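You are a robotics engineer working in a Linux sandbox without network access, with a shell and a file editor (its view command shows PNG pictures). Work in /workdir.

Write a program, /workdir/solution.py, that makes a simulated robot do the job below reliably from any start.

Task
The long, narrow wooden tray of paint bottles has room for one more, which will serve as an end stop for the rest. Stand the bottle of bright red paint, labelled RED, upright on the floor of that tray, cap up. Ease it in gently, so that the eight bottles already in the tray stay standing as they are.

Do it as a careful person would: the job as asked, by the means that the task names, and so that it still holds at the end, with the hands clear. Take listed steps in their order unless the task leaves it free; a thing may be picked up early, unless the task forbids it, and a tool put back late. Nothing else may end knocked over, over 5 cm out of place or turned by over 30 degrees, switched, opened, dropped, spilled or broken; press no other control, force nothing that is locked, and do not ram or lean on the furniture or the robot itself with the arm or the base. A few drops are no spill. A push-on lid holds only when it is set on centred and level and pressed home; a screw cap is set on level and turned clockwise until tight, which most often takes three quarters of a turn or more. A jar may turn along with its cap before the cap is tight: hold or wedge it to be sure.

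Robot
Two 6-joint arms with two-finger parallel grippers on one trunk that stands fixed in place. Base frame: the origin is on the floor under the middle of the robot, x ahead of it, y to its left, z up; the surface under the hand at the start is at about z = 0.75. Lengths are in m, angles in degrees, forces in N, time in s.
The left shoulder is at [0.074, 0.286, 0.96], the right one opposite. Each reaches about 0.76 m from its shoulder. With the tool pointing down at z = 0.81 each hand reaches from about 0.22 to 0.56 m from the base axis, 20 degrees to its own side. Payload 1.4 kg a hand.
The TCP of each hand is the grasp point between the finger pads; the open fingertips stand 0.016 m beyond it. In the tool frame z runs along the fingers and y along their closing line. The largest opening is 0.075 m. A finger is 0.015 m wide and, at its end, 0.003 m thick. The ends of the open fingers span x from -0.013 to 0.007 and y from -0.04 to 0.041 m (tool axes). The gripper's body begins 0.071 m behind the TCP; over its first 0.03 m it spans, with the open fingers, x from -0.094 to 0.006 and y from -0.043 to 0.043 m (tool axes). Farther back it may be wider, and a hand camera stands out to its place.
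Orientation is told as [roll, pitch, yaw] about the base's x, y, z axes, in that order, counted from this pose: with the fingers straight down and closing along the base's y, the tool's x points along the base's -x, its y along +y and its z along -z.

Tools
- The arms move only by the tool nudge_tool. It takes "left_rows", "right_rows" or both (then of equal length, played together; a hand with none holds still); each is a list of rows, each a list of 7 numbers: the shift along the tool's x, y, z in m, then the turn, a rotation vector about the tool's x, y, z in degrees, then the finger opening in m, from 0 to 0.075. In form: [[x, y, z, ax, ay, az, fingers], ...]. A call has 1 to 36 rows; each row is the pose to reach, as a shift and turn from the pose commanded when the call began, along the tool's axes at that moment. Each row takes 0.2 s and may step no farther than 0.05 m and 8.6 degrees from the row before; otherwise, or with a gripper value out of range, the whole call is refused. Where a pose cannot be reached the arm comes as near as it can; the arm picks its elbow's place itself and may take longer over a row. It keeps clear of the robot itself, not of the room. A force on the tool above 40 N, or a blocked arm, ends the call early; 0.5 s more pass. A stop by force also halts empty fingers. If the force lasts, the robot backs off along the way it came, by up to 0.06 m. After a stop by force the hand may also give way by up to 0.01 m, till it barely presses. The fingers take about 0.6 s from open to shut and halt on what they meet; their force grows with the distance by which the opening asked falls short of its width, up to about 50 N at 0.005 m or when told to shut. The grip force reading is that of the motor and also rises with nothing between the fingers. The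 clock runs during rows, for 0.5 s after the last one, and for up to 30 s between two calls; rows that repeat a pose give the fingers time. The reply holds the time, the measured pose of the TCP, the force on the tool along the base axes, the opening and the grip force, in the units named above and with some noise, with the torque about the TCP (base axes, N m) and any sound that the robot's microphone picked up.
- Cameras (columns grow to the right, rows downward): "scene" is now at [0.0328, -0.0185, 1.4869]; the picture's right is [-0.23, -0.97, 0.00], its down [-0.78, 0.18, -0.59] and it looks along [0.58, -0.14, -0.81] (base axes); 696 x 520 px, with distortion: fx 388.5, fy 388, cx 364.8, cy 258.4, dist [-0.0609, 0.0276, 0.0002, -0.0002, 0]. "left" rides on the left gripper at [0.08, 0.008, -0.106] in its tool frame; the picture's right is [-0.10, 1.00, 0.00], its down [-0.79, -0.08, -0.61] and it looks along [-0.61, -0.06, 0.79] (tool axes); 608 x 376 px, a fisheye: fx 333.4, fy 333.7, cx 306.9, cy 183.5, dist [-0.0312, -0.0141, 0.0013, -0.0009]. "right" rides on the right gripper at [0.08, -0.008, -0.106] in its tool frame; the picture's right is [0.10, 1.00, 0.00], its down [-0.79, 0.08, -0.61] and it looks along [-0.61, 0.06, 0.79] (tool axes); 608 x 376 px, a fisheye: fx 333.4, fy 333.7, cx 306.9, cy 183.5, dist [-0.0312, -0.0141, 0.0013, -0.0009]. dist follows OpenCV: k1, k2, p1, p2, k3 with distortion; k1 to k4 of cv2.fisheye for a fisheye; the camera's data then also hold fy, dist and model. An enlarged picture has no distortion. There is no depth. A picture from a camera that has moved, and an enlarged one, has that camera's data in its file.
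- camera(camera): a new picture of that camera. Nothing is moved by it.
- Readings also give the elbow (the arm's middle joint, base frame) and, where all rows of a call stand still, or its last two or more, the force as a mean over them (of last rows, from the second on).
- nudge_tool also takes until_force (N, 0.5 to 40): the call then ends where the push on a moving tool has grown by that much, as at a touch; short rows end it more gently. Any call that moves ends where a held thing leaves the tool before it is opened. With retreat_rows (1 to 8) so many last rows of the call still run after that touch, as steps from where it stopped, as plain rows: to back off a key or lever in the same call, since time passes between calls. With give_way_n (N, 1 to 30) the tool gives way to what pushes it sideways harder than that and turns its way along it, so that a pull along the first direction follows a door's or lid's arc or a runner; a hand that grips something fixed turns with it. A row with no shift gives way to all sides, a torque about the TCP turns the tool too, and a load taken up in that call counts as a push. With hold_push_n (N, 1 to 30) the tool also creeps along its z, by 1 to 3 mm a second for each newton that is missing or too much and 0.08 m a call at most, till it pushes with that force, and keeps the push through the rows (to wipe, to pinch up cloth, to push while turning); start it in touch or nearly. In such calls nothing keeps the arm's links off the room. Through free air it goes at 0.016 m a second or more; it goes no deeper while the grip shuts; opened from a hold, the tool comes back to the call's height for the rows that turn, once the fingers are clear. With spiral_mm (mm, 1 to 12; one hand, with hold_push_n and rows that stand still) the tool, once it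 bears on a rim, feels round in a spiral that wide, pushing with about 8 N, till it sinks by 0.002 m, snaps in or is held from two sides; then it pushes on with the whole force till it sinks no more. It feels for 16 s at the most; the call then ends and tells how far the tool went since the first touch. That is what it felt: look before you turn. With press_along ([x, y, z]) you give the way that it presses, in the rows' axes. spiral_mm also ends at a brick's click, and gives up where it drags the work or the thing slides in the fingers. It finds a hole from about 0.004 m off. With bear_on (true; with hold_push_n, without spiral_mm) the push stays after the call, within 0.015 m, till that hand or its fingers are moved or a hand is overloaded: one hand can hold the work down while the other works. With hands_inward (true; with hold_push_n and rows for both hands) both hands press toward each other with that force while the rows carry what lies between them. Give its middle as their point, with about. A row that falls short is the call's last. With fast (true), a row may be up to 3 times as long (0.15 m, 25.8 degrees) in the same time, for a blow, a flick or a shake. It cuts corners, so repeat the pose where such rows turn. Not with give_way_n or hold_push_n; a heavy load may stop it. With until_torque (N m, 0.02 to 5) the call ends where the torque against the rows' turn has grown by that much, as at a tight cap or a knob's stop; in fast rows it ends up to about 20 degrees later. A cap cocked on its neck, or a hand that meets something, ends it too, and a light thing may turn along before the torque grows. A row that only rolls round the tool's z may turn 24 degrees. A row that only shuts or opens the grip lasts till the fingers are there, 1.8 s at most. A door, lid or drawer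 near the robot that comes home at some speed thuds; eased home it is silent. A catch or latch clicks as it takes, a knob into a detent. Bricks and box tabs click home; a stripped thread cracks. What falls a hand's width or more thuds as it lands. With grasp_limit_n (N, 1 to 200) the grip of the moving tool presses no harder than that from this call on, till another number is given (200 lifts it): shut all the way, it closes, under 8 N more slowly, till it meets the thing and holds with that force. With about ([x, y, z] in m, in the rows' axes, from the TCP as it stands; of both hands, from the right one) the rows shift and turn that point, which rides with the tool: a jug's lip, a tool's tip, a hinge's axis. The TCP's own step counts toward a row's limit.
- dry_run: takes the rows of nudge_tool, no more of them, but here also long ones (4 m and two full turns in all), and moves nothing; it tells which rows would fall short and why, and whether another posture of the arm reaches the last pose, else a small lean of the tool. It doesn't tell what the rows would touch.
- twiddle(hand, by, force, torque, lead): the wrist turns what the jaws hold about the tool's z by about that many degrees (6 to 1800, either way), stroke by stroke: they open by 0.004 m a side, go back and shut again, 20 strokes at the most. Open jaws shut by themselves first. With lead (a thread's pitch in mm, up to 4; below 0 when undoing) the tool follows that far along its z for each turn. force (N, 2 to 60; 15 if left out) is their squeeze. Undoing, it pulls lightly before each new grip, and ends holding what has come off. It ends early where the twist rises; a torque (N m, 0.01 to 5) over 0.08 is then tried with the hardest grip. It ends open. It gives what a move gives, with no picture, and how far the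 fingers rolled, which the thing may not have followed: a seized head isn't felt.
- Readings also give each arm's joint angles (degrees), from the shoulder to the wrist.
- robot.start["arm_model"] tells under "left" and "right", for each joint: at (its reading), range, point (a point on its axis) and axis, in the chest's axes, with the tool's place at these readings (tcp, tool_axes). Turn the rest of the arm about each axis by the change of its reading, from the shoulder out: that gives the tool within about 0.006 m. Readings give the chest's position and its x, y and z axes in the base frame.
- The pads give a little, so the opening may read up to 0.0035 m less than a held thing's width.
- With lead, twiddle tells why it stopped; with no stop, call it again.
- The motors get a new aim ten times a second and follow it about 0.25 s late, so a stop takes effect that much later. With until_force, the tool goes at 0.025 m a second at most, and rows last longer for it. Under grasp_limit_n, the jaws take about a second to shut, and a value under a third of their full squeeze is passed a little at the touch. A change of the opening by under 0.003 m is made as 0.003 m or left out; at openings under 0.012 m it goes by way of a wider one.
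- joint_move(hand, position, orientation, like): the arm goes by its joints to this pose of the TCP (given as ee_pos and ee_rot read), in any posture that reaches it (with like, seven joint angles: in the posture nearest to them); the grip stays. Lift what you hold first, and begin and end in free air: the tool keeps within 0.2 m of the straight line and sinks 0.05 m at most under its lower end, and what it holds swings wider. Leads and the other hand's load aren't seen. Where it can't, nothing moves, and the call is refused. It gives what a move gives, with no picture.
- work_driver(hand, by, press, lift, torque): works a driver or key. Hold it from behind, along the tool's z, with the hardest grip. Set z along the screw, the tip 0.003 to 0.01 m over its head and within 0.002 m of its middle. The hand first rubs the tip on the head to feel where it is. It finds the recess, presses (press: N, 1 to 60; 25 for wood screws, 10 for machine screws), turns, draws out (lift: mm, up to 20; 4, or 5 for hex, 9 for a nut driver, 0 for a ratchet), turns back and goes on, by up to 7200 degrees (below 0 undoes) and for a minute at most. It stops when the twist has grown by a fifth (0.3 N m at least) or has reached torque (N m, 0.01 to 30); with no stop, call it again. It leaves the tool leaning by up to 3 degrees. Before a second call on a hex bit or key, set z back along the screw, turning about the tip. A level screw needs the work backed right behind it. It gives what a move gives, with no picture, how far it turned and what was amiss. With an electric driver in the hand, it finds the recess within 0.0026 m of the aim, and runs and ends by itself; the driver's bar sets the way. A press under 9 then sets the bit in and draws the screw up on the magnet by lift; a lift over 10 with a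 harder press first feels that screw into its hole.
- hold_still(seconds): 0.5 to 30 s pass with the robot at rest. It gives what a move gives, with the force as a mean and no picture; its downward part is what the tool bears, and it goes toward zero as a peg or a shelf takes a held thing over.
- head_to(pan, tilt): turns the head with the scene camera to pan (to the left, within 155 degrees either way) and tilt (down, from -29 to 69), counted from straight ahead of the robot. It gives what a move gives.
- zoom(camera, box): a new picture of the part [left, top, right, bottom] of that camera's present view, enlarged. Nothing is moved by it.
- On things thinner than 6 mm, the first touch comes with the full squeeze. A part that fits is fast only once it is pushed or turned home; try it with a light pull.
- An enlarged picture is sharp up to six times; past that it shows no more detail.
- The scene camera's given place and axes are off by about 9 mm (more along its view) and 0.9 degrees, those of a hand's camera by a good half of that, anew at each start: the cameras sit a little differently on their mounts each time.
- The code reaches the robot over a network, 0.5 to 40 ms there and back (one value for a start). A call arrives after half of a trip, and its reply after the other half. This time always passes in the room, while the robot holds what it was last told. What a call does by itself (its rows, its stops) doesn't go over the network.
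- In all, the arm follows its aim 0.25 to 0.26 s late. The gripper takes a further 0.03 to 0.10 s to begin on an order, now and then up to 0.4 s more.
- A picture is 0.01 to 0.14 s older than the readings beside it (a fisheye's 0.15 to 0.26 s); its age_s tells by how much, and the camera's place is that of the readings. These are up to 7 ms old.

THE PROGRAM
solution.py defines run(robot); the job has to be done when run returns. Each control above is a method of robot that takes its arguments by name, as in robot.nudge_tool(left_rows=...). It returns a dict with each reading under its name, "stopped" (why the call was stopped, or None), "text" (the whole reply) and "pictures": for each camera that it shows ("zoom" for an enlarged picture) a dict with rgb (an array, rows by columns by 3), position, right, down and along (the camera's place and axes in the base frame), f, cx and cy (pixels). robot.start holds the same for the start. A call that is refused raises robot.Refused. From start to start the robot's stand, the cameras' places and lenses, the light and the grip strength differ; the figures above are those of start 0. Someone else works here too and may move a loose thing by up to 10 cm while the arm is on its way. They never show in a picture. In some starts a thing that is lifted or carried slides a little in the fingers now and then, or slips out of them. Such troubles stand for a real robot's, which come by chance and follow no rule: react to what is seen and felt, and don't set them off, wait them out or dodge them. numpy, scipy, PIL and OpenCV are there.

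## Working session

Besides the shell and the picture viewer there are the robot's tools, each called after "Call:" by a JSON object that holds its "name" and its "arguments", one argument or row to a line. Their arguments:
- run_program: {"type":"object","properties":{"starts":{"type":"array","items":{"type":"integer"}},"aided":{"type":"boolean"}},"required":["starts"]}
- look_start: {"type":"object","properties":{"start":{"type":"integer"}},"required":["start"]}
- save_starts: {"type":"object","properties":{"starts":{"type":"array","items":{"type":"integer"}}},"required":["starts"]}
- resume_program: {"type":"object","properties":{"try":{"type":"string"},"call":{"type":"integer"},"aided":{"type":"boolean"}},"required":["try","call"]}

Start 0 reads:
clock: 0.0
left_ee_pos: [0.2666, 0.0632, 0.9642]
left_ee_rot: [0.4, -0.3, -0.1]
left_contact_force: [0.0, 0.4, -0.1]
left_torque: [0.04, -0.01, -0.02]
left_finger_gap: 0.075
left_finger_force: 0.0
left_joint angles: [43.6, 16.0, 0.0, 89.8, 74.3, 90.5, 43.5]
left_elbow: [0.1272, 0.236, 1.2141]
right_ee_pos: [0.2957, -0.1516, 1.0215]
right_ee_rot: [0.2, 0.4, 0.1]
right_contact_force: [0.2, 0.1, -0.3]
right_torque: [0.03, 0.02, 0.02]
right_finger_gap: 0.075
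right_finger_force: 0.1
right_joint angles: [27.8, 10.7, 0.0, 83.4, 86.1, 89.7, 27.7]
right_elbow: [0.121, -0.268, 1.2189]
chest position: [-0.0, -0.0002, 0.96]
chest axes: [[1.0, 0.0002, 0.0], [-0.0002, 1.0, 0.0], [0.0, 0.0, 1.0]]
head pan, tilt: [-13.3, 53.7]
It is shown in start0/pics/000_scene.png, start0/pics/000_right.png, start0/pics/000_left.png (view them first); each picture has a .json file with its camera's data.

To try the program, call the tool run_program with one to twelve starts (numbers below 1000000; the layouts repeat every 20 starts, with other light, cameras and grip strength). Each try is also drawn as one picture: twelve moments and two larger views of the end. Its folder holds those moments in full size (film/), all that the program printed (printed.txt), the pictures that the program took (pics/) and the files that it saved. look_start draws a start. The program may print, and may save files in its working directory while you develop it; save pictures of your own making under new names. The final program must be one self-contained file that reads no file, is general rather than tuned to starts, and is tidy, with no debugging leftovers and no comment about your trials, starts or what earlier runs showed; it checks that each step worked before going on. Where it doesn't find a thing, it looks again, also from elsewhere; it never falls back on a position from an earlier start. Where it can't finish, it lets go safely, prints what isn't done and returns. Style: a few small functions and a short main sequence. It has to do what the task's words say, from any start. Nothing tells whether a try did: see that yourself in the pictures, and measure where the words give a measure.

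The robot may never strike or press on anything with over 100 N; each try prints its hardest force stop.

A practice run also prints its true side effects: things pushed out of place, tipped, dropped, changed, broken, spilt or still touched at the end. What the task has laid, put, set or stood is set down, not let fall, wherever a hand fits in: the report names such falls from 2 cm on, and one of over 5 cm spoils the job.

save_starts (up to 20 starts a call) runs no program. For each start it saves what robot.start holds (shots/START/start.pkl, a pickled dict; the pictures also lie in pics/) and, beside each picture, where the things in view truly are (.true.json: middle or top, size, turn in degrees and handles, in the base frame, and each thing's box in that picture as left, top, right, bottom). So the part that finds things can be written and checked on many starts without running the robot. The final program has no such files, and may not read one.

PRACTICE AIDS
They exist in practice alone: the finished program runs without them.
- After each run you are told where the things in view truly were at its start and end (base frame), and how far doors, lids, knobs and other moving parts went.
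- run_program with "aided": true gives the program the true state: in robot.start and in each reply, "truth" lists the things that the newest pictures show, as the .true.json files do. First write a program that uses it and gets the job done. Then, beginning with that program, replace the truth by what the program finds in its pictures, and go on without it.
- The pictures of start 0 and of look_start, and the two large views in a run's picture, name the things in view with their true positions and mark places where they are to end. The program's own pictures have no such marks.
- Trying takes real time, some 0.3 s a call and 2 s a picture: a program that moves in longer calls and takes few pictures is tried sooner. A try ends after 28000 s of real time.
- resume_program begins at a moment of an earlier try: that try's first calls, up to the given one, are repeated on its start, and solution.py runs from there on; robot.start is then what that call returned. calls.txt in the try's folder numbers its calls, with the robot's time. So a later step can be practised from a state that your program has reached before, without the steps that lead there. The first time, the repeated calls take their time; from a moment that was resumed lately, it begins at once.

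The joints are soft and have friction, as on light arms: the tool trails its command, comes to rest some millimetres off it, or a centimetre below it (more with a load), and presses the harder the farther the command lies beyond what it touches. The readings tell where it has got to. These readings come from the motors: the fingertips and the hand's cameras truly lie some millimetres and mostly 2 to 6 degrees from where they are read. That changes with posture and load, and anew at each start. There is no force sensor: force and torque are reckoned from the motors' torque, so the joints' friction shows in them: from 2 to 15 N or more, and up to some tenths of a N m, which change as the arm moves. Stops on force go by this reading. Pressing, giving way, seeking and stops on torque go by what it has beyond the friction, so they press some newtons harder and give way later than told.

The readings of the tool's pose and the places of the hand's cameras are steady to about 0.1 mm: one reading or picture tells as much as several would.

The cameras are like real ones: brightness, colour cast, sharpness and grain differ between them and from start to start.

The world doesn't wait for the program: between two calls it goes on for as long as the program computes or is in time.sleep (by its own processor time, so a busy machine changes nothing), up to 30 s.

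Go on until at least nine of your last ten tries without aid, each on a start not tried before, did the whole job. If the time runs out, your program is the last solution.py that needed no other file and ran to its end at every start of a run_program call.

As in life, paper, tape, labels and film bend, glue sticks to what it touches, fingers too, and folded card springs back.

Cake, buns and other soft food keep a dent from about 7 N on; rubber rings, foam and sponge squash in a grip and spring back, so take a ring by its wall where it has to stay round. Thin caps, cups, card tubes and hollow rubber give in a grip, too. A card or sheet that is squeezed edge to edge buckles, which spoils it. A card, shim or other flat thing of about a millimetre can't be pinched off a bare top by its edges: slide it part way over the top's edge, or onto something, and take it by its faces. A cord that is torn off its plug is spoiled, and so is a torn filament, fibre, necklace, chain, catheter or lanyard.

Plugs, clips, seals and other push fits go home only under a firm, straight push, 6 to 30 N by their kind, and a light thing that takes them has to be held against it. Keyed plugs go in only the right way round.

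```bash
cd /workdir; ls -laR . | head -50; cat start0/pics/*.json; nproc; free -g; python3 -c "import cv2,numpy,scipy;print(cv2.__version__,numpy.__version__,scipy.__version__)"
```

```text
.:
total 16
drwxr-xr-x  4 agent agent 4096 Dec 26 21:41 .
drwxr-xr-x 22 root  root  4096 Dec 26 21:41 ..
drwxr-xr-x  2 agent agent 4096 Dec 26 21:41 pics
drwxr-xr-x  3 agent agent 4096 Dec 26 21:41 start0

./pics:
total 8
drwxr-xr-x 2 agent agent 4096 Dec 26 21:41 .
drwxr-xr-x 4 agent agent 4096 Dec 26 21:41 ..

./start0:
total 12
drwxr-xr-x 3 agent agent 4096 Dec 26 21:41 .
drwxr-xr-x 4 agent agent 4096 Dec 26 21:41 ..
drwxr-xr-x 2 agent agent 4096 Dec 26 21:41 pics

./start0/pics:
total 1364
drwxr-xr-x 2 agent agent   4096 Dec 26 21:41 .
drwxr-xr-x 3 agent agent   4096 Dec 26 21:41 ..
-rw-r--r-- 1 agent agent    275 Jan  1  1970 000_left.json
-rw-r--r-- 1 agent agent 340471 Jan  1  1970 000_left.png
-rw-r--r-- 1 agent agent    272 Jan  1  1970 000_right.json
-rw-r--r-- 1 agent agent 404356 Jan  1  1970 000_right.png
-rw-r--r-- 1 agent agent    279 Jan  1  1970 000_scene.json
-rw-r--r-- 1 agent agent 622841 Jan  1  1970 000_scene.png
{"position": [0.1869, 0.0691, 1.0699], "right": [0.099, 0.995, 0.0072], "down": [0.7838, -0.0824, 0.6155], "along": [0.6131, -0.0553, -0.7881], "f": 333.4, "cx": 306.9, "cy": 183.5, "fy": 333.7, "dist": [-0.0312, -0.0141, 0.0013, -0.0009], "model": "fisheye", "age_s": 0.248}{"position": [0.2169, -0.159, 1.1288], "right": [-0.1, 0.995, 0.0044], "down": [0.7909, 0.0767, 0.6072], "along": [0.6038, 0.0642, -0.7946], "f": 333.4, "cx": 306.9, "cy": 183.5, "fy": 333.7, "dist": [-0.0312, -0.0141, 0.0013, -0.0009], "model": "fisheye", "age_s": 0.172}{"position": [0.0328, -0.0185, 1.4869], "right": [-0.2292, -0.9734, 0.0], "down": [-0.7849, 0.1848, -0.5914], "along":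 [0.5756, -0.1355, -0.8064], "f": 388.5, "cx": 364.8, "cy": 258.4, "fy": 388.0, "dist": [-0.0609, 0.0276, 0.0002, -0.0002, 0], "model": "radial", "age_s": 0.055}2
               total        used        free      shared  buff/cache   available
Mem:               3           0           3           0           0           3
Swap:              0           0           0
4.12.0 2.3.5 1.16.1
```

View /workdir/start0/pics/000_scene.png

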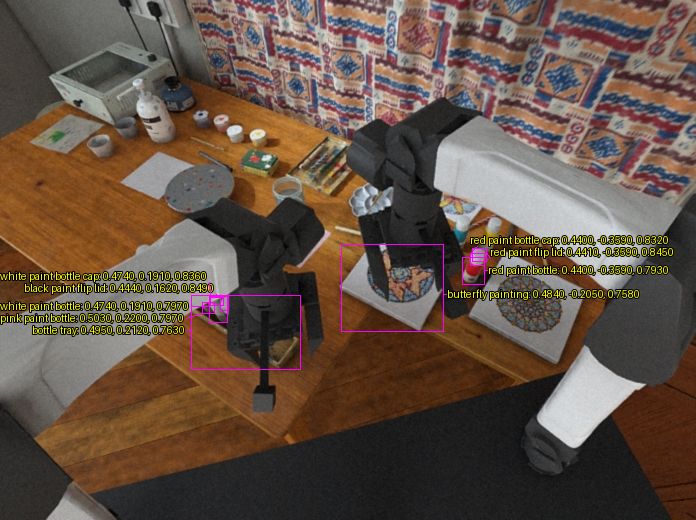

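View /workdir/start0/pics/000_right.png

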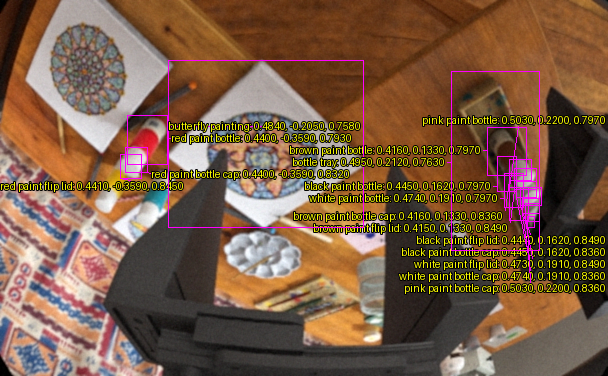

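View /workdir/start0/pics/000_left.png

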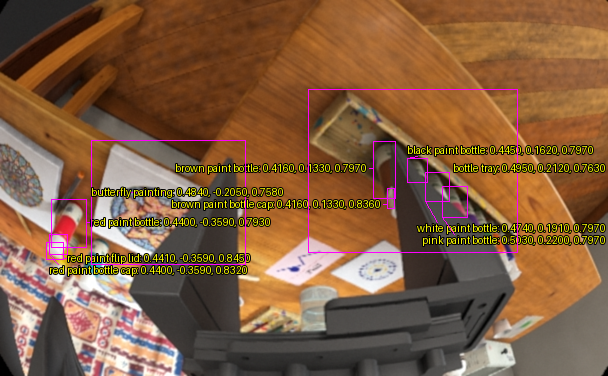

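Call:
{"name": "save_starts", "arguments": {
  "starts": [0,1,2,3,4,5,6,7,8,9,10,11,12,13,14,15,16,17,18,19]
}}

```text
shots/0: start.pkl, pics/000_scene.true.json, pics/000_right.true.json, pics/000_left.true.json
shots/1: start.pkl, pics/000_scene.true.json, pics/000_right.true.json, pics/000_left.true.json
shots/2: start.pkl, pics/000_scene.true.json, pics/000_right.true.json, pics/000_left.true.json
shots/3: start.pkl, pics/000_scene.true.json, pics/000_right.true.json, pics/000_left.true.json
shots/4: start.pkl, pics/000_scene.true.json, pics/000_right.true.json, pics/000_left.true.json
shots/5: start.pkl, pics/000_scene.true.json, pics/000_right.true.json, pics/000_left.true.json
shots/6: start.pkl, pics/000_scene.true.json, pics/000_right.true.json, pics/000_left.true.json
shots/7: start.pkl, pics/000_scene.true.json, pics/000_right.true.json, pics/000_left.true.json
shots/8: start.pkl, pics/000_scene.true.json, pics/000_right.true.json, pics/000_left.true.json
shots/9: start.pkl, pics/000_scene.true.json, pics/000_right.true.json, pics/000_left.true.json
shots/10: start.pkl, pics/000_scene.true.json, pics/000_right.true.json, pics/000_left.true.json
shots/11: start.pkl, pics/000_scene.true.json, pics/000_right.true.json, pics/000_left.true.json
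shots/12: start.pkl, pics/000_scene.true.json, pics/000_right.true.json, pics/000_left.true.json
shots/13: start.pkl, pics/000_scene.true.json, pics/000_right.true.json, pics/000_left.true.json
shots/14: start.pkl, pics/000_scene.true.json, pics/000_right.true.json, pics/000_left.true.json
shots/15: start.pkl, pics/000_scene.true.json, pics/000_right.true.json, pics/000_left.true.json
shots/16: start.pkl, pics/000_scene.true.json, pics/000_right.true.json, pics/000_left.true.json
shots/17: start.pkl, pics/000_scene.true.json, pics/000_right.true.json, pics/000_left.true.json
shots/18: start.pkl, pics/000_scene.true.json, pics/000_right.true.json, pics/000_left.true.json
shots/19: start.pkl, pics/000_scene.true.json, pics/000_right.true.json, pics/000_left.true.json
```

```bash
cd /workdir; ls shots/0 shots/0/pics; cat shots/0/pics/000_scene.true.json; echo; cat shots/0/pics/000_left.true.json; echo; python3 -c "
import pickle
d=pickle.load(open('shots/0/start.pkl','rb'))
for k,v in d.items():
    if k=='pictures':
        for c,p in v.items(): print(c,{a:(b if a!='rgb' else b.shape) for a,b in p.items()})
    else: print(k,repr(v))
"
```

```text
shots/0:
pics
start.pkl

shots/0/pics:
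000_left.json
000_left.png
000_left.true.json
000_right.json
000_right.png
000_right.true.json
000_scene.json
000_scene.png
000_scene.true.json
{"time_s": 0.0, "things": [{"name": "red paint bottle", "centre": [0.44, -0.359, 0.793], "size": [0.033, 0.033, 0.086], "yaw": 111.0, "tilt": 0, "foot_top_z": [0.75, 0.836], "box": [462, 257, 484, 284]}, {"name": "brown paint flip lid", "centre": [0.415, 0.133, 0.849], "handles": [[0.405, 0.144, 0.851]], "moves": "turns", "axis": [0.71, 0.71, 0.0], "pivot": [0.426, 0.123, 0.846], "now": -0.0, "shut_open": [0.0, 150.0]}, {"name": "brown paint bottle cap", "centre": [0.416, 0.133, 0.836], "size": [0.028, 0.028, 0.019], "yaw": -135.0, "tilt": 0, "foot_top_z": [0.827, 0.846]}, {"name": "black paint flip lid", "centre": [0.444, 0.162, 0.849], "handles": [[0.434, 0.173, 0.851]], "moves": "turns", "axis": [0.71, 0.71, 0.0], "pivot": [0.455, 0.152, 0.846], "now": -0.0, "shut_open": [0.0, 150.0], "box": [220, 296, 228, 310]}, {"name": "brown paint bottle", "centre": [0.416, 0.133, 0.797], "size": [0.033, 0.033, 0.086], "yaw": -135.0, "tilt": 0, "foot_top_z": [0.754, 0.84]}, {"name": "black paint bottle cap", "centre": [0.445, 0.162, 0.836], "size": [0.028, 0.028, 0.019], "yaw": -135.0, "tilt": 0, "foot_top_z": [0.827, 0.846]}, {"name": "black paint bottle", "centre": [0.445, 0.162, 0.797], "size": [0.033, 0.033, 0.086], "yaw": -135.0, "tilt": 0, "foot_top_z": [0.754, 0.84]}, {"name": "white paint flip lid", "centre": [0.473, 0.191, 0.849], "handles": [[0.463, 0.202, 0.851]], "moves": "turns", "axis": [0.71, 0.71, 0.0], "pivot": [0.484, 0.181, 0.846], "now": -0.0, "shut_open": [0.0, 150.0]}, {"name": "white paint bottle cap", "centre": [0.474, 0.191, 0.836], "size": [0.028, 0.028, 0.019], "yaw": -135.0, "tilt": 0, "foot_top_z": [0.827, 0.846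], "box": [210, 297, 223, 305]}, {"name": "white paint bottle", "centre": [0.474, 0.191, 0.797], "size": [0.033, 0.033, 0.086], "yaw": -135.0, "tilt": 0, "foot_top_z": [0.754, 0.84], "box": [209, 296, 227, 322]}, {"name": "red paint flip lid", "centre": [0.441, -0.359, 0.845], "handles": [[0.454, -0.354, 0.847]], "moves": "turns", "axis": [0.35, -0.94, 0.0], "pivot": [0.427, -0.364, 0.842], "now": -0.0, "shut_open": [0.0, 150.0], "box": [472, 248, 486, 261]}, {"name": "pink paint bottle cap", "centre": [0.503, 0.22, 0.836], "size": [0.028, 0.028, 0.019], "yaw": -135.0, "tilt": 0, "foot_top_z": [0.827, 0.846]}, {"name": "red paint bottle cap", "centre": [0.44, -0.359, 0.832], "size": [0.028, 0.028, 0.019], "yaw": 111.0, "tilt": 0, "foot_top_z": [0.823, 0.842], "box": [470, 253, 484, 265]}, {"name": "butterfly painting", "centre": [0.484, -0.205, 0.758], "size": [0.2, 0.203, 0.015], "yaw": -135.0, "tilt": 0, "foot_top_z": [0.75, 0.765], "box": [341, 244, 443, 331]}, {"name": "pink paint bottle", "centre": [0.503, 0.22, 0.797], "size": [0.033, 0.033, 0.086], "yaw": -135.0, "tilt": 0, "foot_top_z": [0.754, 0.84], "box": [202, 302, 214, 313]}, {"name": "bottle tray", "centre": [0.495, 0.212, 0.763], "size": [0.41, 0.066, 0.026], "yaw": -135.0, "tilt": 0, "foot_top_z": [0.75, 0.776], "box": [191, 295, 300, 369]}]}
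{"time_s": 0.0, "things": [{"name": "red paint bottle", "centre": [0.44, -0.359, 0.793], "size": [0.033, 0.033, 0.086], "yaw": 111.0, "tilt": 0, "foot_top_z": [0.75, 0.836], "box": [51, 199, 86, 247]}, {"name": "brown paint flip lid", "centre": [0.415, 0.133, 0.849], "handles": [[0.405, 0.144, 0.851]], "moves": "turns", "axis": [0.71, 0.71, 0.0], "pivot": [0.426, 0.123, 0.846], "now": -0.0, "shut_open": [0.0, 150.0]}, {"name": "brown paint bottle cap", "centre": [0.416, 0.133, 0.836], "size": [0.028, 0.028, 0.019], "yaw": -135.0, "tilt": 0, "foot_top_z": [0.827, 0.846], "box": [387, 188, 394, 208]}, {"name": "black paint flip lid", "centre": [0.444, 0.162, 0.849], "handles": [[0.434, 0.173, 0.851]], "moves": "turns", "axis": [0.71, 0.71, 0.0], "pivot": [0.455, 0.152, 0.846], "now": -0.0, "shut_open": [0.0, 150.0]}, {"name": "brown paint bottle", "centre": [0.416, 0.133, 0.797], "size": [0.033, 0.033, 0.086], "yaw": -135.0, "tilt": 0, "foot_top_z": [0.754, 0.84], "box": [373, 141, 395, 198]}, {"name": "black paint bottle cap", "centre": [0.445, 0.162, 0.836], "size": [0.028, 0.028, 0.019], "yaw": -135.0, "tilt": 0, "foot_top_z": [0.827, 0.846]}, {"name": "black paint bottle", "centre": [0.445, 0.162, 0.797], "size": [0.033, 0.033, 0.086], "yaw": -135.0, "tilt": 0, "foot_top_z": [0.754, 0.84], "box": [407, 158, 427, 182]}, {"name": "white paint flip lid", "centre": [0.473, 0.191, 0.849], "handles": [[0.463, 0.202, 0.851]], "moves": "turns", "axis": [0.71, 0.71, 0.0], "pivot": [0.484, 0.181, 0.846], "now": -0.0, "shut_open": [0.0, 150.0]}, {"name": "white paint bottle cap", "centre": [0.474, 0.191, 0.836], "size": [0.028, 0.028, 0.019], "yaw": -135.0, "tilt": 0, "foot_top_z": [0.827, 0.846]}, {"name": "white paint bottle", "centre": [0.474, 0.191, 0.797], "size": [0.033, 0.033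, 0.086], "yaw": -135.0, "tilt": 0, "foot_top_z": [0.754, 0.84], "box": [425, 172, 449, 201]}, {"name": "red paint flip lid", "centre": [0.441, -0.359, 0.845], "handles": [[0.454, -0.354, 0.847]], "moves": "turns", "axis": [0.35, -0.94, 0.0], "pivot": [0.427, -0.364, 0.842], "now": -0.0, "shut_open": [0.0, 150.0], "box": [46, 242, 63, 259]}, {"name": "pink paint bottle cap", "centre": [0.503, 0.22, 0.836], "size": [0.028, 0.028, 0.019], "yaw": -135.0, "tilt": 0, "foot_top_z": [0.827, 0.846]}, {"name": "red paint bottle cap", "centre": [0.44, -0.359, 0.832], "size": [0.028, 0.028, 0.019], "yaw": 111.0, "tilt": 0, "foot_top_z": [0.823, 0.842], "box": [49, 234, 67, 254]}, {"name": "butterfly painting", "centre": [0.484, -0.205, 0.758], "size": [0.2, 0.203, 0.015], "yaw": -135.0, "tilt": 0, "foot_top_z": [0.75, 0.765], "box": [91, 140, 245, 264]}, {"name": "pink paint bottle", "centre": [0.503, 0.22, 0.797], "size": [0.033, 0.033, 0.086], "yaw": -135.0, "tilt": 0, "foot_top_z": [0.754, 0.84], "box": [442, 186, 467, 217]}, {"name": "bottle tray", "centre": [0.495, 0.212, 0.763], "size": [0.41, 0.066, 0.026], "yaw": -135.0, "tilt": 0, "foot_top_z": [0.75, 0.776], "box": [308, 89, 517, 252]}]}
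stopped None
text 'clock: 0.0\nleft_ee_pos: [0.2666, 0.0632, 0.9642]\nleft_ee_rot: [0.4, -0.3, -0.1]\nleft_contact_force: [0.0, 0.4, -0.1]\nleft_torque: [0.04, -0.01, -0.02]\nleft_finger_gap: 0.075\nleft_finger_force: 0.0\nleft_joint angles: [43.6, 16.0, 0.0, 89.8, 74.3, 90.5, 43.5]\nleft_elbow: [0.1272, 0.236, 1.2141]\nright_ee_pos: [0.2957, -0.1516, 1.0215]\nright_ee_rot: [0.2, 0.4, 0.1]\nright_contact_force: [0.2, 0.1, -0.3]\nright_torque: [0.03, 0.02, 0.02]\nright_finger_gap: 0.075\nright_finger_force: 0.1\nright_joint angles: [27.8, 10.7, 0.0, 83.4, 86.1, 89.7, 27.7]\nright_elbow: [0.121, -0.268, 1.2189]\nchest position: [-0.0, -0.0002, 0.96]\nchest axes: [[1.0, 0.0002, 0.0], [-0.0002, 1.0, 0.0], [0.0, 0.0, 1.0]]\nhead pan, tilt: [-13.3, 53.7]'
clock 0.0
left_ee_pos [0.2666, 0.0632, 0.9642]
left_ee_rot [0.4, -0.3, -0.1]
left_contact_force [0.0, 0.4, -0.1]
left_torque [0.04, -0.01, -0.02]
left_finger_gap 0.075
left_finger_force 0.0
left_joint angles [43.6, 16.0, 0.0, 89.8, 74.3, 90.5, 43.5]
left_elbow [0.1272, 0.236, 1.2141]
right_ee_pos [0.2957, -0.1516, 1.0215]
right_ee_rot [0.2, 0.4, 0.1]
right_contact_force [0.2, 0.1, -0.3]
right_torque [0.03, 0.02, 0.02]
right_finger_gap 0.075
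right_finger_force 0.1
right_joint angles [27.8, 10.7, 0.0, 83.4, 86.1, 89.7, 27.7]
right_elbow [0.121, -0.268, 1.2189]
chest position [-0.0, -0.0002, 0.96]
chest axes [[1.0, 0.0002, 0.0], [-0.0002, 1.0, 0.0], [0.0, 0.0, 1.0]]
head pan, tilt [-13.3, 53.7]
scene {'position': array([ 0.0328, -0.0185,  1.4869]), 'right': array([-0.2292, -0.9734,  0.    ]), 'down': array([-0.7849,  0.1848, -0.5914]), 'along': array([ 0.5756, -0.1355, -0.8064]), 'f': 388.5, 'cx': 364.8, 'cy': 258.4, 'fy': 388.0, 'dist': array([-0.0609,  0.0276,  0.0002, -0.0002,  0.    ]), 'model': 'radial', 'age_s': 0.055, 'rgb': (520, 696, 3)}
right {'position': array([ 0.2169, -0.159 ,  1.1288]), 'right': array([-0.1   ,  0.995 ,  0.0044]), 'down': array([0.7909, 0.0767, 0.6072]), 'along': array([ 0.6038,  0.0642, -0.7946]), 'f': 333.4, 'cx': 306.9, 'cy': 183.5, 'fy': 333.7, 'dist': array([-0.0312, -0.0141,  0.0013, -0.0009]), 'model': 'fisheye', 'age_s': 0.172, 'rgb': (376, 608, 3)}
left {'position': array([0.1869, 0.0691, 1.0699]), 'right': array([0.099 , 0.995 , 0.0072]), 'down': array([ 0.7838, -0.0824,  0.6155]), 'along': array([ 0.6131, -0.0553, -0.7881]), 'f': 333.4, 'cx': 306.9, 'cy': 183.5, 'fy': 333.7, 'dist': array([-0.0312, -0.0141,  0.0013, -0.0009]), 'model': 'fisheye', 'age_s': 0.248, 'rgb': (376, 608, 3)}
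arm_model {'left': {'at': [43.61, 16.03, 0.0, 89.76, 74.25, 90.47, 43.5], 'range': [[-148.0, 173.0], [-88.0, 118.0], [0.0, 0.0], [2.0, 175.0], [-88.0, 88.0], [2.0, 178.0], [-118.0, 118.0]], 'point': [[0.06, 0.3, -0.0409], [0.0745, 0.2862, 0.0], [0.0745, 0.2862, 0.0], [0.1272, 0.2359, 0.2537], [0.3097, 0.062, 0.2448], [0.3383, 0.0348, 0.1708], [0.3099, 0.0623, 0.1355]], 'axis': [[0.0, 0.0, -1.0], [0.6898, 0.724, 0.0], [0.0, 0.0, 0.0], [0.6898, 0.724, 0.0], [0.6898, 0.724, 0.0], [0.724, -0.6898, -0.0008], [-0.0051, -0.0064, 1.0]], 'slides': [False, False, False, False, False, False, False], 'tcp': [0.2666, 0.0632, 0.0043], 'tool_axes': [[-1.0, 0.0019, -0.005], [0.0019, 1.0, 0.0064], [0.0051, 0.0064, -1.0]]}, 'right': {'at': [27.79, 10.69, 0.0, 83.44, 86.11, 89.66, 27.66], 'range': [[-148.0, 173.0], [-88.0, 118.0], [0.0, 0.0], [2.0, 175.0], [-88.0, 88.0], [2.0, 178.0], [-118.0, 118.0]], 'point': [[0.06, -0.3, -0.0409], [0.0777, -0.2907, 0.0], [0.0777, -0.2907, 0.0], [0.121, -0.2678, 0.2594], [0.341, -0.1519, 0.3016], [0.3757, -0.1336, 0.2275], [0.3405, -0.1519, 0.1923]], 'axis': [[0.0, 0.0, 1.0], [-0.4662, 0.8847, 0.0], [0.0, 0.0, 0.0], [-0.4662, 0.8847, 0.0], [-0.4662, 0.8847, 0.0], [-0.8847, -0.4662, 0.0042], [-0.0065, 0.0034, -1.0]], 'slides': [False, False, False, False, False, False, False], 'tcp': [0.2957, -0.1516, 0.0616], 'tool_axes': [[-1.0, -0.0022, 0.0065], [-0.0022, 1.0, 0.0034], [-0.0065, 0.0034, -1.0]]}}
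```

```bash
cd /workdir; cat > tab.py <<'E'
import json,pickle,glob,sys
import numpy as np
for s in range(20):
    T={}
    for c in ['scene','left','right']:
        for t in json.load(open(f'shots/{s}/pics/000_{c}.true.json'))['things']:
            T[t['name']]=t
    d=pickle.load(open(f'shots/{s}/start.pkl','rb'))
    print('---',s,'L',d['left_ee_pos'],d['left_ee_rot'],'R',d['right_ee_pos'],d['right_ee_rot'],d['head pan, tilt'],d['chest position'])
    for n,t in T.items():
        if 'lid' in n or 'cap' in n: continue
        print('   ',n,t['centre'],t['size'],t['yaw'],t['tilt'],t['foot_top_z'])
E
python3 tab.py
python3 -c "
import cv2,numpy as np
for k in range(0,20,4):
    ims=[cv2.imread(f'shots/{s}/pics/000_scene.png') for s in range(k,k+4)]
    print([i.shape for i in ims])
    ims=[cv2.resize(i,(696,520)) for i in ims]
    cv2.imwrite(f'/tmp/m{k}.png',np.vstack([np.hstack(ims[:2]),np.hstack(ims[2:])]))
"
```

```text
--- 0 L [0.2666, 0.0632, 0.9642] [0.4, -0.3, -0.1] R [0.2957, -0.1516, 1.0215] [0.2, 0.4, 0.1] [-13.3, 53.7] [-0.0, -0.0002, 0.96]
    red paint bottle [0.44, -0.359, 0.793] [0.033, 0.033, 0.086] 111.0 0 [0.75, 0.836]
    brown paint bottle [0.416, 0.133, 0.797] [0.033, 0.033, 0.086] -135.0 0 [0.754, 0.84]
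    black paint bottle [0.445, 0.162, 0.797] [0.033, 0.033, 0.086] -135.0 0 [0.754, 0.84]
    white paint bottle [0.474, 0.191, 0.797] [0.033, 0.033, 0.086] -135.0 0 [0.754, 0.84]
    butterfly painting [0.484, -0.205, 0.758] [0.2, 0.203, 0.015] -135.0 0 [0.75, 0.765]
    pink paint bottle [0.503, 0.22, 0.797] [0.033, 0.033, 0.086] -135.0 0 [0.754, 0.84]
    bottle tray [0.495, 0.212, 0.763] [0.41, 0.066, 0.026] -135.0 0 [0.75, 0.776]
--- 1 L [0.36, 0.1648, 0.9275] [0.0, -0.5, -0.1] R [0.301, -0.1449, 0.9675] [0.3, 0.0, -0.1] [-13.8, 59.6] [-0.0, -0.0001, 0.96]
    red paint bottle [0.476, -0.324, 0.793] [0.033, 0.033, 0.086] 111.0 0 [0.75, 0.836]
    bottle tray [0.53, 0.247, 0.763] [0.41, 0.066, 0.026] -135.0 0 [0.75, 0.776]
    brown paint bottle [0.451, 0.168, 0.797] [0.033, 0.033, 0.086] -135.0 0 [0.754, 0.84]
    black paint bottle [0.48, 0.197, 0.797] [0.033, 0.033, 0.086] -135.0 0 [0.754, 0.84]
    white paint bottle [0.509, 0.226, 0.797] [0.033, 0.033, 0.086] -135.0 0 [0.754, 0.84]
    pink paint bottle [0.538, 0.255, 0.797] [0.033, 0.033, 0.086] -135.0 0 [0.754, 0.84]
--- 2 L [0.3449, 0.1961, 0.9691] [0.0, -0.9, 0.0] R [0.3426, -0.5096, 0.9278] [-0.9, -0.2, -0.1] [14.4, 49.6] [-0.0002, -0.0001, 0.96]
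    red paint bottle [0.476, -0.253, 0.793] [0.033, 0.033, 0.086] 111.0 0 [0.75, 0.836]
[(520, 696, 3), (520, 696, 3), (520, 696, 3), (520, 696, 3)]
[(520, 696, 3), (520, 696, 3), (520, 696, 3), (520, 696, 3)]
[(520, 696, 3), (520, 696, 3), (520, 696, 3), (520, 696, 3)]
[(520, 696, 3), (520, 696, 3), (520, 696, 3), (520, 696, 3)]
[(520, 696, 3), (520, 696, 3), (520, 696, 3), (520, 696, 3)]Traceback (most recent call last):
  File "/workdir/tab.py", line 12, in <module>
    print('   ',n,t['centre'],t['size'],t['yaw'],t['tilt'],t['foot_top_z'])
                  ~^^^^^^^^^^
KeyError: 'centre'
```

```bash
cd /workdir; sed -i "s/print('   ',n,t\['centre'\].*/print('   ',n,*[t.get(k) for k in ['centre','size','yaw','tilt','foot_top_z']] if 'centre' in t else [t])/" tab.py; python3 tab.py
```

```text
--- 0 L [0.2666, 0.0632, 0.9642] [0.4, -0.3, -0.1] R [0.2957, -0.1516, 1.0215] [0.2, 0.4, 0.1] [-13.3, 53.7] [-0.0, -0.0002, 0.96]
    red paint bottle [0.44, -0.359, 0.793] [0.033, 0.033, 0.086] 111.0 0 [0.75, 0.836]
    brown paint bottle [0.416, 0.133, 0.797] [0.033, 0.033, 0.086] -135.0 0 [0.754, 0.84]
    black paint bottle [0.445, 0.162, 0.797] [0.033, 0.033, 0.086] -135.0 0 [0.754, 0.84]
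    white paint bottle [0.474, 0.191, 0.797] [0.033, 0.033, 0.086] -135.0 0 [0.754, 0.84]
    butterfly painting [0.484, -0.205, 0.758] [0.2, 0.203, 0.015] -135.0 0 [0.75, 0.765]
    pink paint bottle [0.503, 0.22, 0.797] [0.033, 0.033, 0.086] -135.0 0 [0.754, 0.84]
    bottle tray [0.495, 0.212, 0.763] [0.41, 0.066, 0.026] -135.0 0 [0.75, 0.776]
--- 1 L [0.36, 0.1648, 0.9275] [0.0, -0.5, -0.1] R [0.301, -0.1449, 0.9675] [0.3, 0.0, -0.1] [-13.8, 59.6] [-0.0, -0.0001, 0.96]
    red paint bottle [0.476, -0.324, 0.793] [0.033, 0.033, 0.086] 111.0 0 [0.75, 0.836]
    bottle tray [0.53, 0.247, 0.763] [0.41, 0.066, 0.026] -135.0 0 [0.75, 0.776]
    brown paint bottle [0.451, 0.168, 0.797] [0.033, 0.033, 0.086] -135.0 0 [0.754, 0.84]
    black paint bottle [0.48, 0.197, 0.797] [0.033, 0.033, 0.086] -135.0 0 [0.754, 0.84]
    white paint bottle [0.509, 0.226, 0.797] [0.033, 0.033, 0.086] -135.0 0 [0.754, 0.84]
    pink paint bottle [0.538, 0.255, 0.797] [0.033, 0.033, 0.086] -135.0 0 [0.754, 0.84]
--- 2 L [0.3449, 0.1961, 0.9691] [0.0, -0.9, 0.0] R [0.3426, -0.5096, 0.9278] [-0.9, -0.2, -0.1] [14.4, 49.6] [-0.0002, -0.0001, 0.96]
    red paint bottle [0.476, -0.253, 0.793] [0.033, 0.033, 0.086] 111.0 0 [0.75, 0.836]
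    bottle tray {'name': 'bottle tray', 'top': [0.53, 0.318, 0.754], 'size': [0.396, 0.052], 'yaw': -135.0}
    rubber stamp [0.226, -0.622, 0.913] [0.06, 0.028, 0.066] -125.0 0 [0.88, 0.946]
    brown paint bottle [0.451, 0.239, 0.797] [0.033, 0.033, 0.086] -135.0 0 [0.754, 0.84]
    short dotting tool [0.496, -0.455, 0.754] [0.104, 0.008, 0.008] -17.0 0 [0.75, 0.758]
    rose window painting [0.379, -0.353, 0.758] [0.196, 0.203, 0.015] -138.0 0 [0.75, 0.765]
    black paint bottle [0.48, 0.268, 0.797] [0.033, 0.033, 0.086] -135.0 0 [0.754, 0.84]
    white paint bottle [0.509, 0.297, 0.797] [0.033, 0.033, 0.086] -135.0 0 [0.754, 0.84]
--- 3 L [0.3199, 0.0907, 0.9273] [-0.4, 0.1, -0.2] R [0.3826, -0.2702, 0.9261] [0.5, 0.0, 0.0] [-13.5, 53.7] [-0.0001, 0.0001, 0.96]
    red paint bottle [0.44, -0.359, 0.793] [0.033, 0.033, 0.086] 111.0 0 [0.75, 0.836]
    bottle tray {'name': 'bottle tray', 'top': [0.495, 0.212, 0.754], 'size': [0.396, 0.052], 'yaw': -135.0}
    brown paint bottle [0.416, 0.133, 0.797] [0.033, 0.033, 0.086] -135.0 0 [0.754, 0.84]
    orange-tipped pen [0.407, -0.349, 0.755] [0.01, 0.011, 0.134] 119.0 90 [0.75, 0.76]
    black paint bottle [0.445, 0.162, 0.797] [0.033, 0.033, 0.086] -135.0 0 [0.754, 0.84]
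    butterfly painting [0.484, -0.205, 0.758] [0.2, 0.203, 0.015] -135.0 0 [0.75, 0.765]
--- 4 L [0.364, 0.155, 0.9275] [0.2, -0.6, -0.1] R [0.2503, -0.4778, 0.9853] [-0.6, 0.1, -0.1] [-6.3, 62.7] [-0.0, -0.0001, 0.9599]
    red paint bottle [0.476, -0.324, 0.793] [0.033, 0.033, 0.086] 111.0 0 [0.75, 0.836]
    bottle tray {'name': 'bottle tray', 'top': [0.53, 0.247, 0.754], 'size': [0.396, 0.052], 'yaw': -135.0}
    brown paint bottle [0.451, 0.168, 0.797] [0.033, 0.033, 0.086] -135.0 0 [0.754, 0.84]
    black paint bottle [0.48, 0.197, 0.797] [0.033, 0.033, 0.086] -135.0 0 [0.754, 0.84]
    white paint bottle [0.509, 0.226, 0.797] [0.033, 0.033, 0.086] -135.0 0 [0.754, 0.84]
    rubber stamp [0.226, -0.693, 0.913] [0.06, 0.028, 0.066] -125.0 0 [0.88, 0.946]
    pink paint bottle [0.538, 0.255, 0.797] [0.033, 0.033, 0.086] -135.0 0 [0.754, 0.84]
--- 5 L [0.2978, 0.1534, 0.9776] [0.1, -0.3, -0.1] R [0.2742, -0.4513, 0.9718] [-0.7, 0.0, -0.3] [-9.2, 54.6] [0.0, 0.0, 0.9601]
    red paint bottle [0.476, -0.253, 0.793] [0.033, 0.033, 0.086] 111.0 0 [0.75, 0.836]
    bottle tray {'name': 'bottle tray', 'top': [0.53, 0.318, 0.754], 'size': [0.396, 0.052], 'yaw': -135.0}
    rubber stamp [0.226, -0.622, 0.913] [0.06, 0.028, 0.066] -125.0 0 [0.88, 0.946]
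    brown paint bottle [0.451, 0.239, 0.797] [0.033, 0.033, 0.086] -135.0 0 [0.754, 0.84]
    rose window painting [0.379, -0.353, 0.758] [0.196, 0.203, 0.015] -138.0 0 [0.75, 0.765]
    black paint bottle [0.48, 0.268, 0.797] [0.033, 0.033, 0.086] -135.0 0 [0.754, 0.84]
    mount-board title card [0.124, -0.689, 0.881] [0.127, 0.076, 0.001] -139.0 0 [0.88, 0.881]
    short dotting tool [0.496, -0.455, 0.754] [0.104, 0.008, 0.008] -17.0 0 [0.75, 0.758]
    ink pad [0.216, -0.753, 0.886] [0.11, 0.072, 0.012] -135.0 0 [0.88, 0.891]
--- 6 L [0.3254, 0.0806, 0.9581] [-0.1, -0.5, 0.0] R [0.2355, -0.4927, 1.0044] [-0.8, 0.0, -0.4] [-6.4, 60.8] [0.0, -0.0001, 0.96]
    red paint bottle [0.44, -0.359, 0.793] [0.033, 0.033, 0.086] 111.0 0 [0.75, 0.836]
    bottle tray {'name': 'bottle tray', 'top': [0.495, 0.212, 0.754], 'size': [0.396, 0.052], 'yaw': -135.0}
    brown paint bottle [0.416, 0.133, 0.797] [0.033, 0.033, 0.086] -135.0 0 [0.754, 0.84]
    black paint bottle [0.445, 0.162, 0.797] [0.033, 0.033, 0.086] -135.0 0 [0.754, 0.84]
    white paint bottle [0.474, 0.191, 0.797] [0.033, 0.033, 0.086] -135.0 0 [0.754, 0.84]
    rubber stamp [0.191, -0.728, 0.913] [0.06, 0.028, 0.066] -125.0 0 [0.88, 0.946]
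    pink paint bottle [0.503, 0.22, 0.797] [0.033, 0.033, 0.086] -135.0 0 [0.754, 0.84]
    rose window painting [0.344, -0.459, 0.758] [0.196, 0.203, 0.015] -138.0 0 [0.75, 0.765]
--- 7 L [0.2655, 0.072, 0.991] [-0.3, -0.7, 0.0] R [0.3117, -0.544, 0.9276] [-0.1, -0.7, -0.2] [-10.1, 52.0] [0.0001, -0.0001, 0.9601]
    red paint bottle [0.476, -0.324, 0.793] [0.033, 0.033, 0.086] 111.0 0 [0.75, 0.836]
    bottle tray {'name': 'bottle tray', 'top': [0.53, 0.247, 0.754], 'size': [0.396, 0.052], 'yaw': -135.0}
    rubber stamp [0.226, -0.693, 0.913] [0.06, 0.028, 0.066] -125.0 0 [0.88, 0.946]
    rose window painting [0.379, -0.424, 0.758] [0.196, 0.203, 0.015] -138.0 0 [0.75, 0.765]
    short dotting tool [0.496, -0.526, 0.754] [0.104, 0.008, 0.008] -17.0 0 [0.75, 0.758]
    brown paint bottle [0.451, 0.168, 0.797] [0.033, 0.033, 0.086] -135.0 0 [0.754, 0.84]
    mount-board title card [0.124, -0.76, 0.881] [0.127, 0.076, 0.001] -139.0 0 [0.88, 0.881]
    ink pad [0.216, -0.824, 0.886] [0.11, 0.072, 0.012] -135.0 0 [0.88, 0.891]
--- 8 L [0.3106, 0.1218, 0.9868] [-0.2, 0.1, 0.1] R [0.2721, -0.4473, 0.9853] [-0.8, 0.1, -0.2] [9.6, 49.9] [0.0, -0.0, 0.96]
    red paint bottle [0.476, -0.253, 0.793] [0.033, 0.033, 0.086] 111.0 0 [0.75, 0.836]
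    bottle tray {'name': 'bottle tray', 'top': [0.53, 0.318, 0.754], 'size': [0.396, 0.052], 'yaw': -135.0}
    rubber stamp [0.226, -0.622, 0.913] [0.06, 0.028, 0.066] -125.0 0 [0.88, 0.946]
    brown paint bottle [0.451, 0.239, 0.797] [0.033, 0.033, 0.086] -135.0 0 [0.754, 0.84]
    rose window painting [0.379, -0.353, 0.758] [0.196, 0.203, 0.015] -138.0 0 [0.75, 0.765]
    mount-board title card [0.124, -0.689, 0.881] [0.127, 0.076, 0.001] -139.0 0 [0.88, 0.881]
    black paint bottle [0.48, 0.268, 0.797] [0.033, 0.033, 0.086] -135.0 0 [0.754, 0.84]
    ink pad [0.216, -0.753, 0.886] [0.11, 0.072, 0.012] -135.0 0 [0.88, 0.891]
    short dotting tool [0.496, -0.455, 0.754] [0.104, 0.008, 0.008] -17.0 0 [0.75, 0.758]
--- 9 L [0.3253, 0.0677, 0.9277] [-0.3, 0.2, -0.3] R [0.2361, -0.4969, 0.9655] [-0.8, 0.2, -0.3] [0.6, 66.1] [0.0, -0.0003, 0.96]
    red paint bottle [0.44, -0.359, 0.793] [0.033, 0.033, 0.086] 111.0 0 [0.75, 0.836]
    bottle tray {'name': 'bottle tray', 'top': [0.495, 0.212, 0.754], 'size': [0.396, 0.052], 'yaw': -135.0}
    brown paint bottle [0.416, 0.133, 0.797] [0.033, 0.033, 0.086] -135.0 0 [0.754, 0.84]
    black paint bottle [0.445, 0.162, 0.797] [0.033, 0.033, 0.086] -135.0 0 [0.754, 0.84]
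    rose window painting [0.344, -0.459, 0.758] [0.196, 0.203, 0.015] -138.0 0 [0.75, 0.765]
    white paint bottle [0.474, 0.191, 0.797] [0.033, 0.033, 0.086] -135.0 0 [0.754, 0.84]
    rubber stamp [0.191, -0.728, 0.913] [0.06, 0.028, 0.066] -125.0 0 [0.88, 0.946]
--- 10 L [0.3644, 0.1542, 0.9274] [0.1, -0.5, -0.1] R [0.2515, -0.4822, 0.9564] [-0.6, 0.2, -0.1] [-0.5, 61.4] [-0.0, -0.0002, 0.96]
    red paint bottle [0.476, -0.324, 0.793] [0.033, 0.033, 0.086] 111.0 0 [0.75, 0.836]
    bottle tray {'name': 'bottle tray', 'top': [0.53, 0.247, 0.754], 'size': [0.396, 0.052], 'yaw': -135.0}
    brown paint bottle [0.451, 0.168, 0.797] [0.033, 0.033, 0.086] -135.0 0 [0.754, 0.84]
    black paint bottle [0.48, 0.197, 0.797] [0.033, 0.033, 0.086] -135.0 0 [0.754, 0.84]
    white paint bottle [0.509, 0.226, 0.797] [0.033, 0.033, 0.086] -135.0 0 [0.754, 0.84]
    rubber stamp [0.226, -0.693, 0.913] [0.06, 0.028, 0.066] -125.0 0 [0.88, 0.946]
    pink paint bottle [0.538, 0.255, 0.797] [0.033, 0.033, 0.086] -135.0 0 [0.754, 0.84]
    rose window painting [0.379, -0.424, 0.758] [0.196, 0.203, 0.015] -138.0 0 [0.75, 0.765]
--- 11 L [0.2892, 0.1695, 0.9983] [0.3, -0.2, 0.0] R [0.3428, -0.5093, 0.9275] [-0.7, -0.2, -0.1] [12.5, 59.5] [0.0002, -0.0, 0.9599]
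    red paint bottle [0.476, -0.253, 0.793] [0.033, 0.033, 0.086] 111.0 0 [0.75, 0.836]
    bottle tray {'name': 'bottle tray', 'top': [0.53, 0.318, 0.754], 'size': [0.396, 0.052], 'yaw': -135.0}
    rubber stamp [0.226, -0.622, 0.913] [0.06, 0.028, 0.066] -125.0 0 [0.88, 0.946]
    rose window painting [0.379, -0.353, 0.758] [0.196, 0.203, 0.015] -138.0 0 [0.75, 0.765]
    short dotting tool [0.496, -0.455, 0.754] [0.104, 0.008, 0.008] -17.0 0 [0.75, 0.758]
    brown paint bottle [0.451, 0.239, 0.797] [0.033, 0.033, 0.086] -135.0 0 [0.754, 0.84]
    ink pad [0.216, -0.753, 0.886] [0.11, 0.072, 0.012] -135.0 0 [0.88, 0.891]
    card drawer [0.179, -0.697, 0.771] None None None None
    black paint bottle [0.48, 0.268, 0.797] [0.033, 0.033, 0.086] -135.0 0 [0.754, 0.84]
--- 12 L [0.3235, 0.0893, 0.9269] [0.3, -0.4, 0.0] R [0.2348, -0.4923, 1.0229] [-0.7, 0.2, -0.2] [-1.6, 68.8] [0.0002, 0.0002, 0.96]
    red paint bottle [0.44, -0.359, 0.793] [0.033, 0.033, 0.086] 111.0 0 [0.75, 0.836]
    bottle tray [0.495, 0.212, 0.763] [0.41, 0.066, 0.026] -135.0 0 [0.75, 0.776]
    brown paint bottle [0.416, 0.133, 0.797] [0.033, 0.033, 0.086] -135.0 0 [0.754, 0.84]
    black paint bottle [0.445, 0.162, 0.797] [0.033, 0.033, 0.086] -135.0 0 [0.754, 0.84]
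    white paint bottle [0.474, 0.191, 0.797] [0.033, 0.033, 0.086] -135.0 0 [0.754, 0.84]
    pink paint bottle [0.503, 0.22, 0.797] [0.033, 0.033, 0.086] -135.0 0 [0.754, 0.84]
    rubber stamp [0.191, -0.728, 0.913] [0.06, 0.028, 0.066] -125.0 0 [0.88, 0.946]
--- 13 L [0.3719, 0.1261, 0.9265] [-0.2, 0.4, -0.3] R [0.2509, -0.482, 0.9617] [-0.7, 0.3, -0.1] [-9.1, 56.6] [-0.0001, 0.0001, 0.96]
    red paint bottle [0.476, -0.324, 0.793] [0.033, 0.033, 0.086] 111.0 0 [0.75, 0.836]
    bottle tray {'name': 'bottle tray', 'top': [0.53, 0.247, 0.754], 'size': [0.396, 0.052], 'yaw': -135.0}
    brown paint bottle [0.451, 0.168, 0.797] [0.033, 0.033, 0.086] -135.0 0 [0.754, 0.84]
    black paint bottle [0.48, 0.197, 0.797] [0.033, 0.033, 0.086] -135.0 0 [0.754, 0.84]
    white paint bottle [0.509, 0.226, 0.797] [0.033, 0.033, 0.086] -135.0 0 [0.754, 0.84]
    rubber stamp [0.226, -0.693, 0.913] [0.06, 0.028, 0.066] -125.0 0 [0.88, 0.946]
    rose window painting [0.379, -0.424, 0.758] [0.196, 0.203, 0.015] -138.0 0 [0.75, 0.765]
    pink paint bottle [0.538, 0.255, 0.797] [0.033, 0.033, 0.086] -135.0 0 [0.754, 0.84]
--- 14 L [0.3655, 0.1486, 0.9277] [-0.6, -0.2, -0.1] R [0.2729, -0.4509, 0.976] [-0.6, 0.2, -0.2] [-7.9, 68.8] [-0.0, -0.0, 0.9599]
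    red paint bottle [0.476, -0.253, 0.793] [0.033, 0.033, 0.086] 111.0 0 [0.75, 0.836]
    bottle tray {'name': 'bottle tray', 'top': [0.53, 0.318, 0.754], 'size': [0.396, 0.052], 'yaw': -135.0}
    brown paint bottle [0.451, 0.239, 0.797] [0.033, 0.033, 0.086] -135.0 0 [0.754, 0.84]
    rubber stamp [0.226, -0.622, 0.913] [0.06, 0.028, 0.066] -125.0 0 [0.88, 0.946]
    black paint bottle [0.48, 0.268, 0.797] [0.033, 0.033, 0.086] -135.0 0 [0.754, 0.84]
    white paint bottle [0.509, 0.297, 0.797] [0.033, 0.033, 0.086] -135.0 0 [0.754, 0.84]
    rose window painting [0.379, -0.353, 0.758] [0.196, 0.203, 0.015] -138.0 0 [0.75, 0.765]
    pink paint bottle [0.538, 0.326, 0.797] [0.033, 0.033, 0.086] -135.0 0 [0.754, 0.84]
--- 15 L [0.2685, 0.0428, 0.9593] [-0.4, 0.0, -0.2] R [0.2898, -0.5653, 0.9278] [-0.8, 0.0, -0.2] [-21.8, 56.9] [-0.0, -0.0, 0.96]
    red paint bottle [0.44, -0.359, 0.793] [0.033, 0.033, 0.086] 111.0 0 [0.75, 0.836]
    bottle tray {'name': 'bottle tray', 'top': [0.495, 0.212, 0.754], 'size': [0.396, 0.052], 'yaw': -135.0}
    rubber stamp [0.191, -0.728, 0.913] [0.06, 0.028, 0.066] -125.0 0 [0.88, 0.946]
    rose window painting [0.344, -0.459, 0.758] [0.196, 0.203, 0.015] -138.0 0 [0.75, 0.765]
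    short dotting tool [0.461, -0.561, 0.754] [0.104, 0.008, 0.008] -17.0 0 [0.75, 0.758]
    brown paint bottle [0.416, 0.133, 0.797] [0.033, 0.033, 0.086] -135.0 0 [0.754, 0.84]
    black paint bottle [0.445, 0.162, 0.797] [0.033, 0.033, 0.086] -135.0 0 [0.754, 0.84]
--- 16 L [0.3147, 0.1086, 0.992] [-0.5, 0.0, -0.1] R [0.2505, -0.478, 0.9874] [-0.5, 0.0, 0.0] [-9.6, 48.9] [0.0001, -0.0, 0.9599]
    red paint bottle [0.476, -0.324, 0.793] [0.033, 0.033, 0.086] 111.0 0 [0.75, 0.836]
    bottle tray {'name': 'bottle tray', 'top': [0.53, 0.247, 0.754], 'size': [0.396, 0.052], 'yaw': -135.0}
    rubber stamp [0.226, -0.693, 0.913] [0.06, 0.028, 0.066] -125.0 0 [0.88, 0.946]
    brown paint bottle [0.451, 0.168, 0.797] [0.033, 0.033, 0.086] -135.0 0 [0.754, 0.84]
    rose window painting [0.379, -0.424, 0.758] [0.196, 0.203, 0.015] -138.0 0 [0.75, 0.765]
    black paint bottle [0.48, 0.197, 0.797] [0.033, 0.033, 0.086] -135.0 0 [0.754, 0.84]
    white paint bottle [0.509, 0.226, 0.797] [0.033, 0.033, 0.086] -135.0 0 [0.754, 0.84]
--- 17 L [0.3055, 0.1348, 0.9826] [-0.2, 0.1, 0.1] R [0.3185, -0.0966, 0.9598] [0.4, 0.1, 0.2] [-9.3, 68.0] [-0.0001, 0.0001, 0.96]
    red paint bottle [0.476, -0.253, 0.793] [0.033, 0.033, 0.086] 111.0 0 [0.75, 0.836]
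    brown paint bottle [0.451, 0.239, 0.797] [0.033, 0.033, 0.086] -135.0 0 [0.754, 0.84]
    orange-tipped pen [0.443, -0.243, 0.755] [0.01, 0.011, 0.134] 119.0 90 [0.75, 0.76]
    butterfly painting [0.519, -0.099, 0.758] [0.2, 0.203, 0.015] -135.0 0 [0.75, 0.765]
    black paint bottle [0.48, 0.268, 0.797] [0.033, 0.033, 0.086] -135.0 0 [0.754, 0.84]
    white paint bottle [0.509, 0.297, 0.797] [0.033, 0.033, 0.086] -135.0 0 [0.754, 0.84]
--- 18 L [0.3711, 0.1385, 0.9274] [0.0, -0.7, -0.2] R [0.3111, -0.5462, 0.9288] [-0.8, -0.3, -0.1] [8.1, 61.4] [-0.0001, 0.0001, 0.9599]
    red paint bottle [0.476, -0.324, 0.793] [0.033, 0.033, 0.086] 111.0 0 [0.75, 0.836]
    bottle tray {'name': 'bottle tray', 'top': [0.53, 0.247, 0.754], 'size': [0.396, 0.052], 'yaw': -135.0}
    brown paint bottle [0.451, 0.168, 0.797] [0.033, 0.033, 0.086] -135.0 0 [0.754, 0.84]
    rubber stamp [0.226, -0.693, 0.913] [0.06, 0.028, 0.066] -125.0 0 [0.88, 0.946]
    black paint bottle [0.48, 0.197, 0.797] [0.033, 0.033, 0.086] -135.0 0 [0.754, 0.84]
    white paint bottle [0.509, 0.226, 0.797] [0.033, 0.033, 0.086] -135.0 0 [0.754, 0.84]
    rose window painting [0.379, -0.424, 0.758] [0.196, 0.203, 0.015] -138.0 0 [0.75, 0.765]
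    pink paint bottle [0.538, 0.255, 0.797] [0.033, 0.033, 0.086] -135.0 0 [0.754, 0.84]
--- 19 L [0.3685, 0.1438, 0.9276] [0.1, -0.5, -0.2] R [0.2743, -0.4505, 0.9519] [-0.4, 0.0, -0.1] [-11.2, 60.8] [0.0001, -0.0001, 0.9602]
    red paint bottle [0.476, -0.253, 0.793] [0.033, 0.033, 0.086] 111.0 0 [0.75, 0.836]
    bottle tray {'name': 'bottle tray', 'top': [0.53, 0.318, 0.754], 'size': [0.396, 0.052], 'yaw': -135.0}
    brown paint bottle [0.451, 0.239, 0.797] [0.033, 0.033, 0.086] -135.0 0 [0.754, 0.84]
    rubber stamp [0.226, -0.622, 0.913] [0.06, 0.028, 0.066] -125.0 0 [0.88, 0.946]
    black paint bottle [0.48, 0.268, 0.797] [0.033, 0.033, 0.086] -135.0 0 [0.754, 0.84]
    rose window painting [0.379, -0.353, 0.758] [0.196, 0.203, 0.015] -138.0 0 [0.75, 0.765]
    white paint bottle [0.509, 0.297, 0.797] [0.033, 0.033, 0.086] -135.0 0 [0.754, 0.84]
    pink paint bottle [0.538, 0.326, 0.797] [0.033, 0.033, 0.086] -135.0 0 [0.754, 0.84]
```

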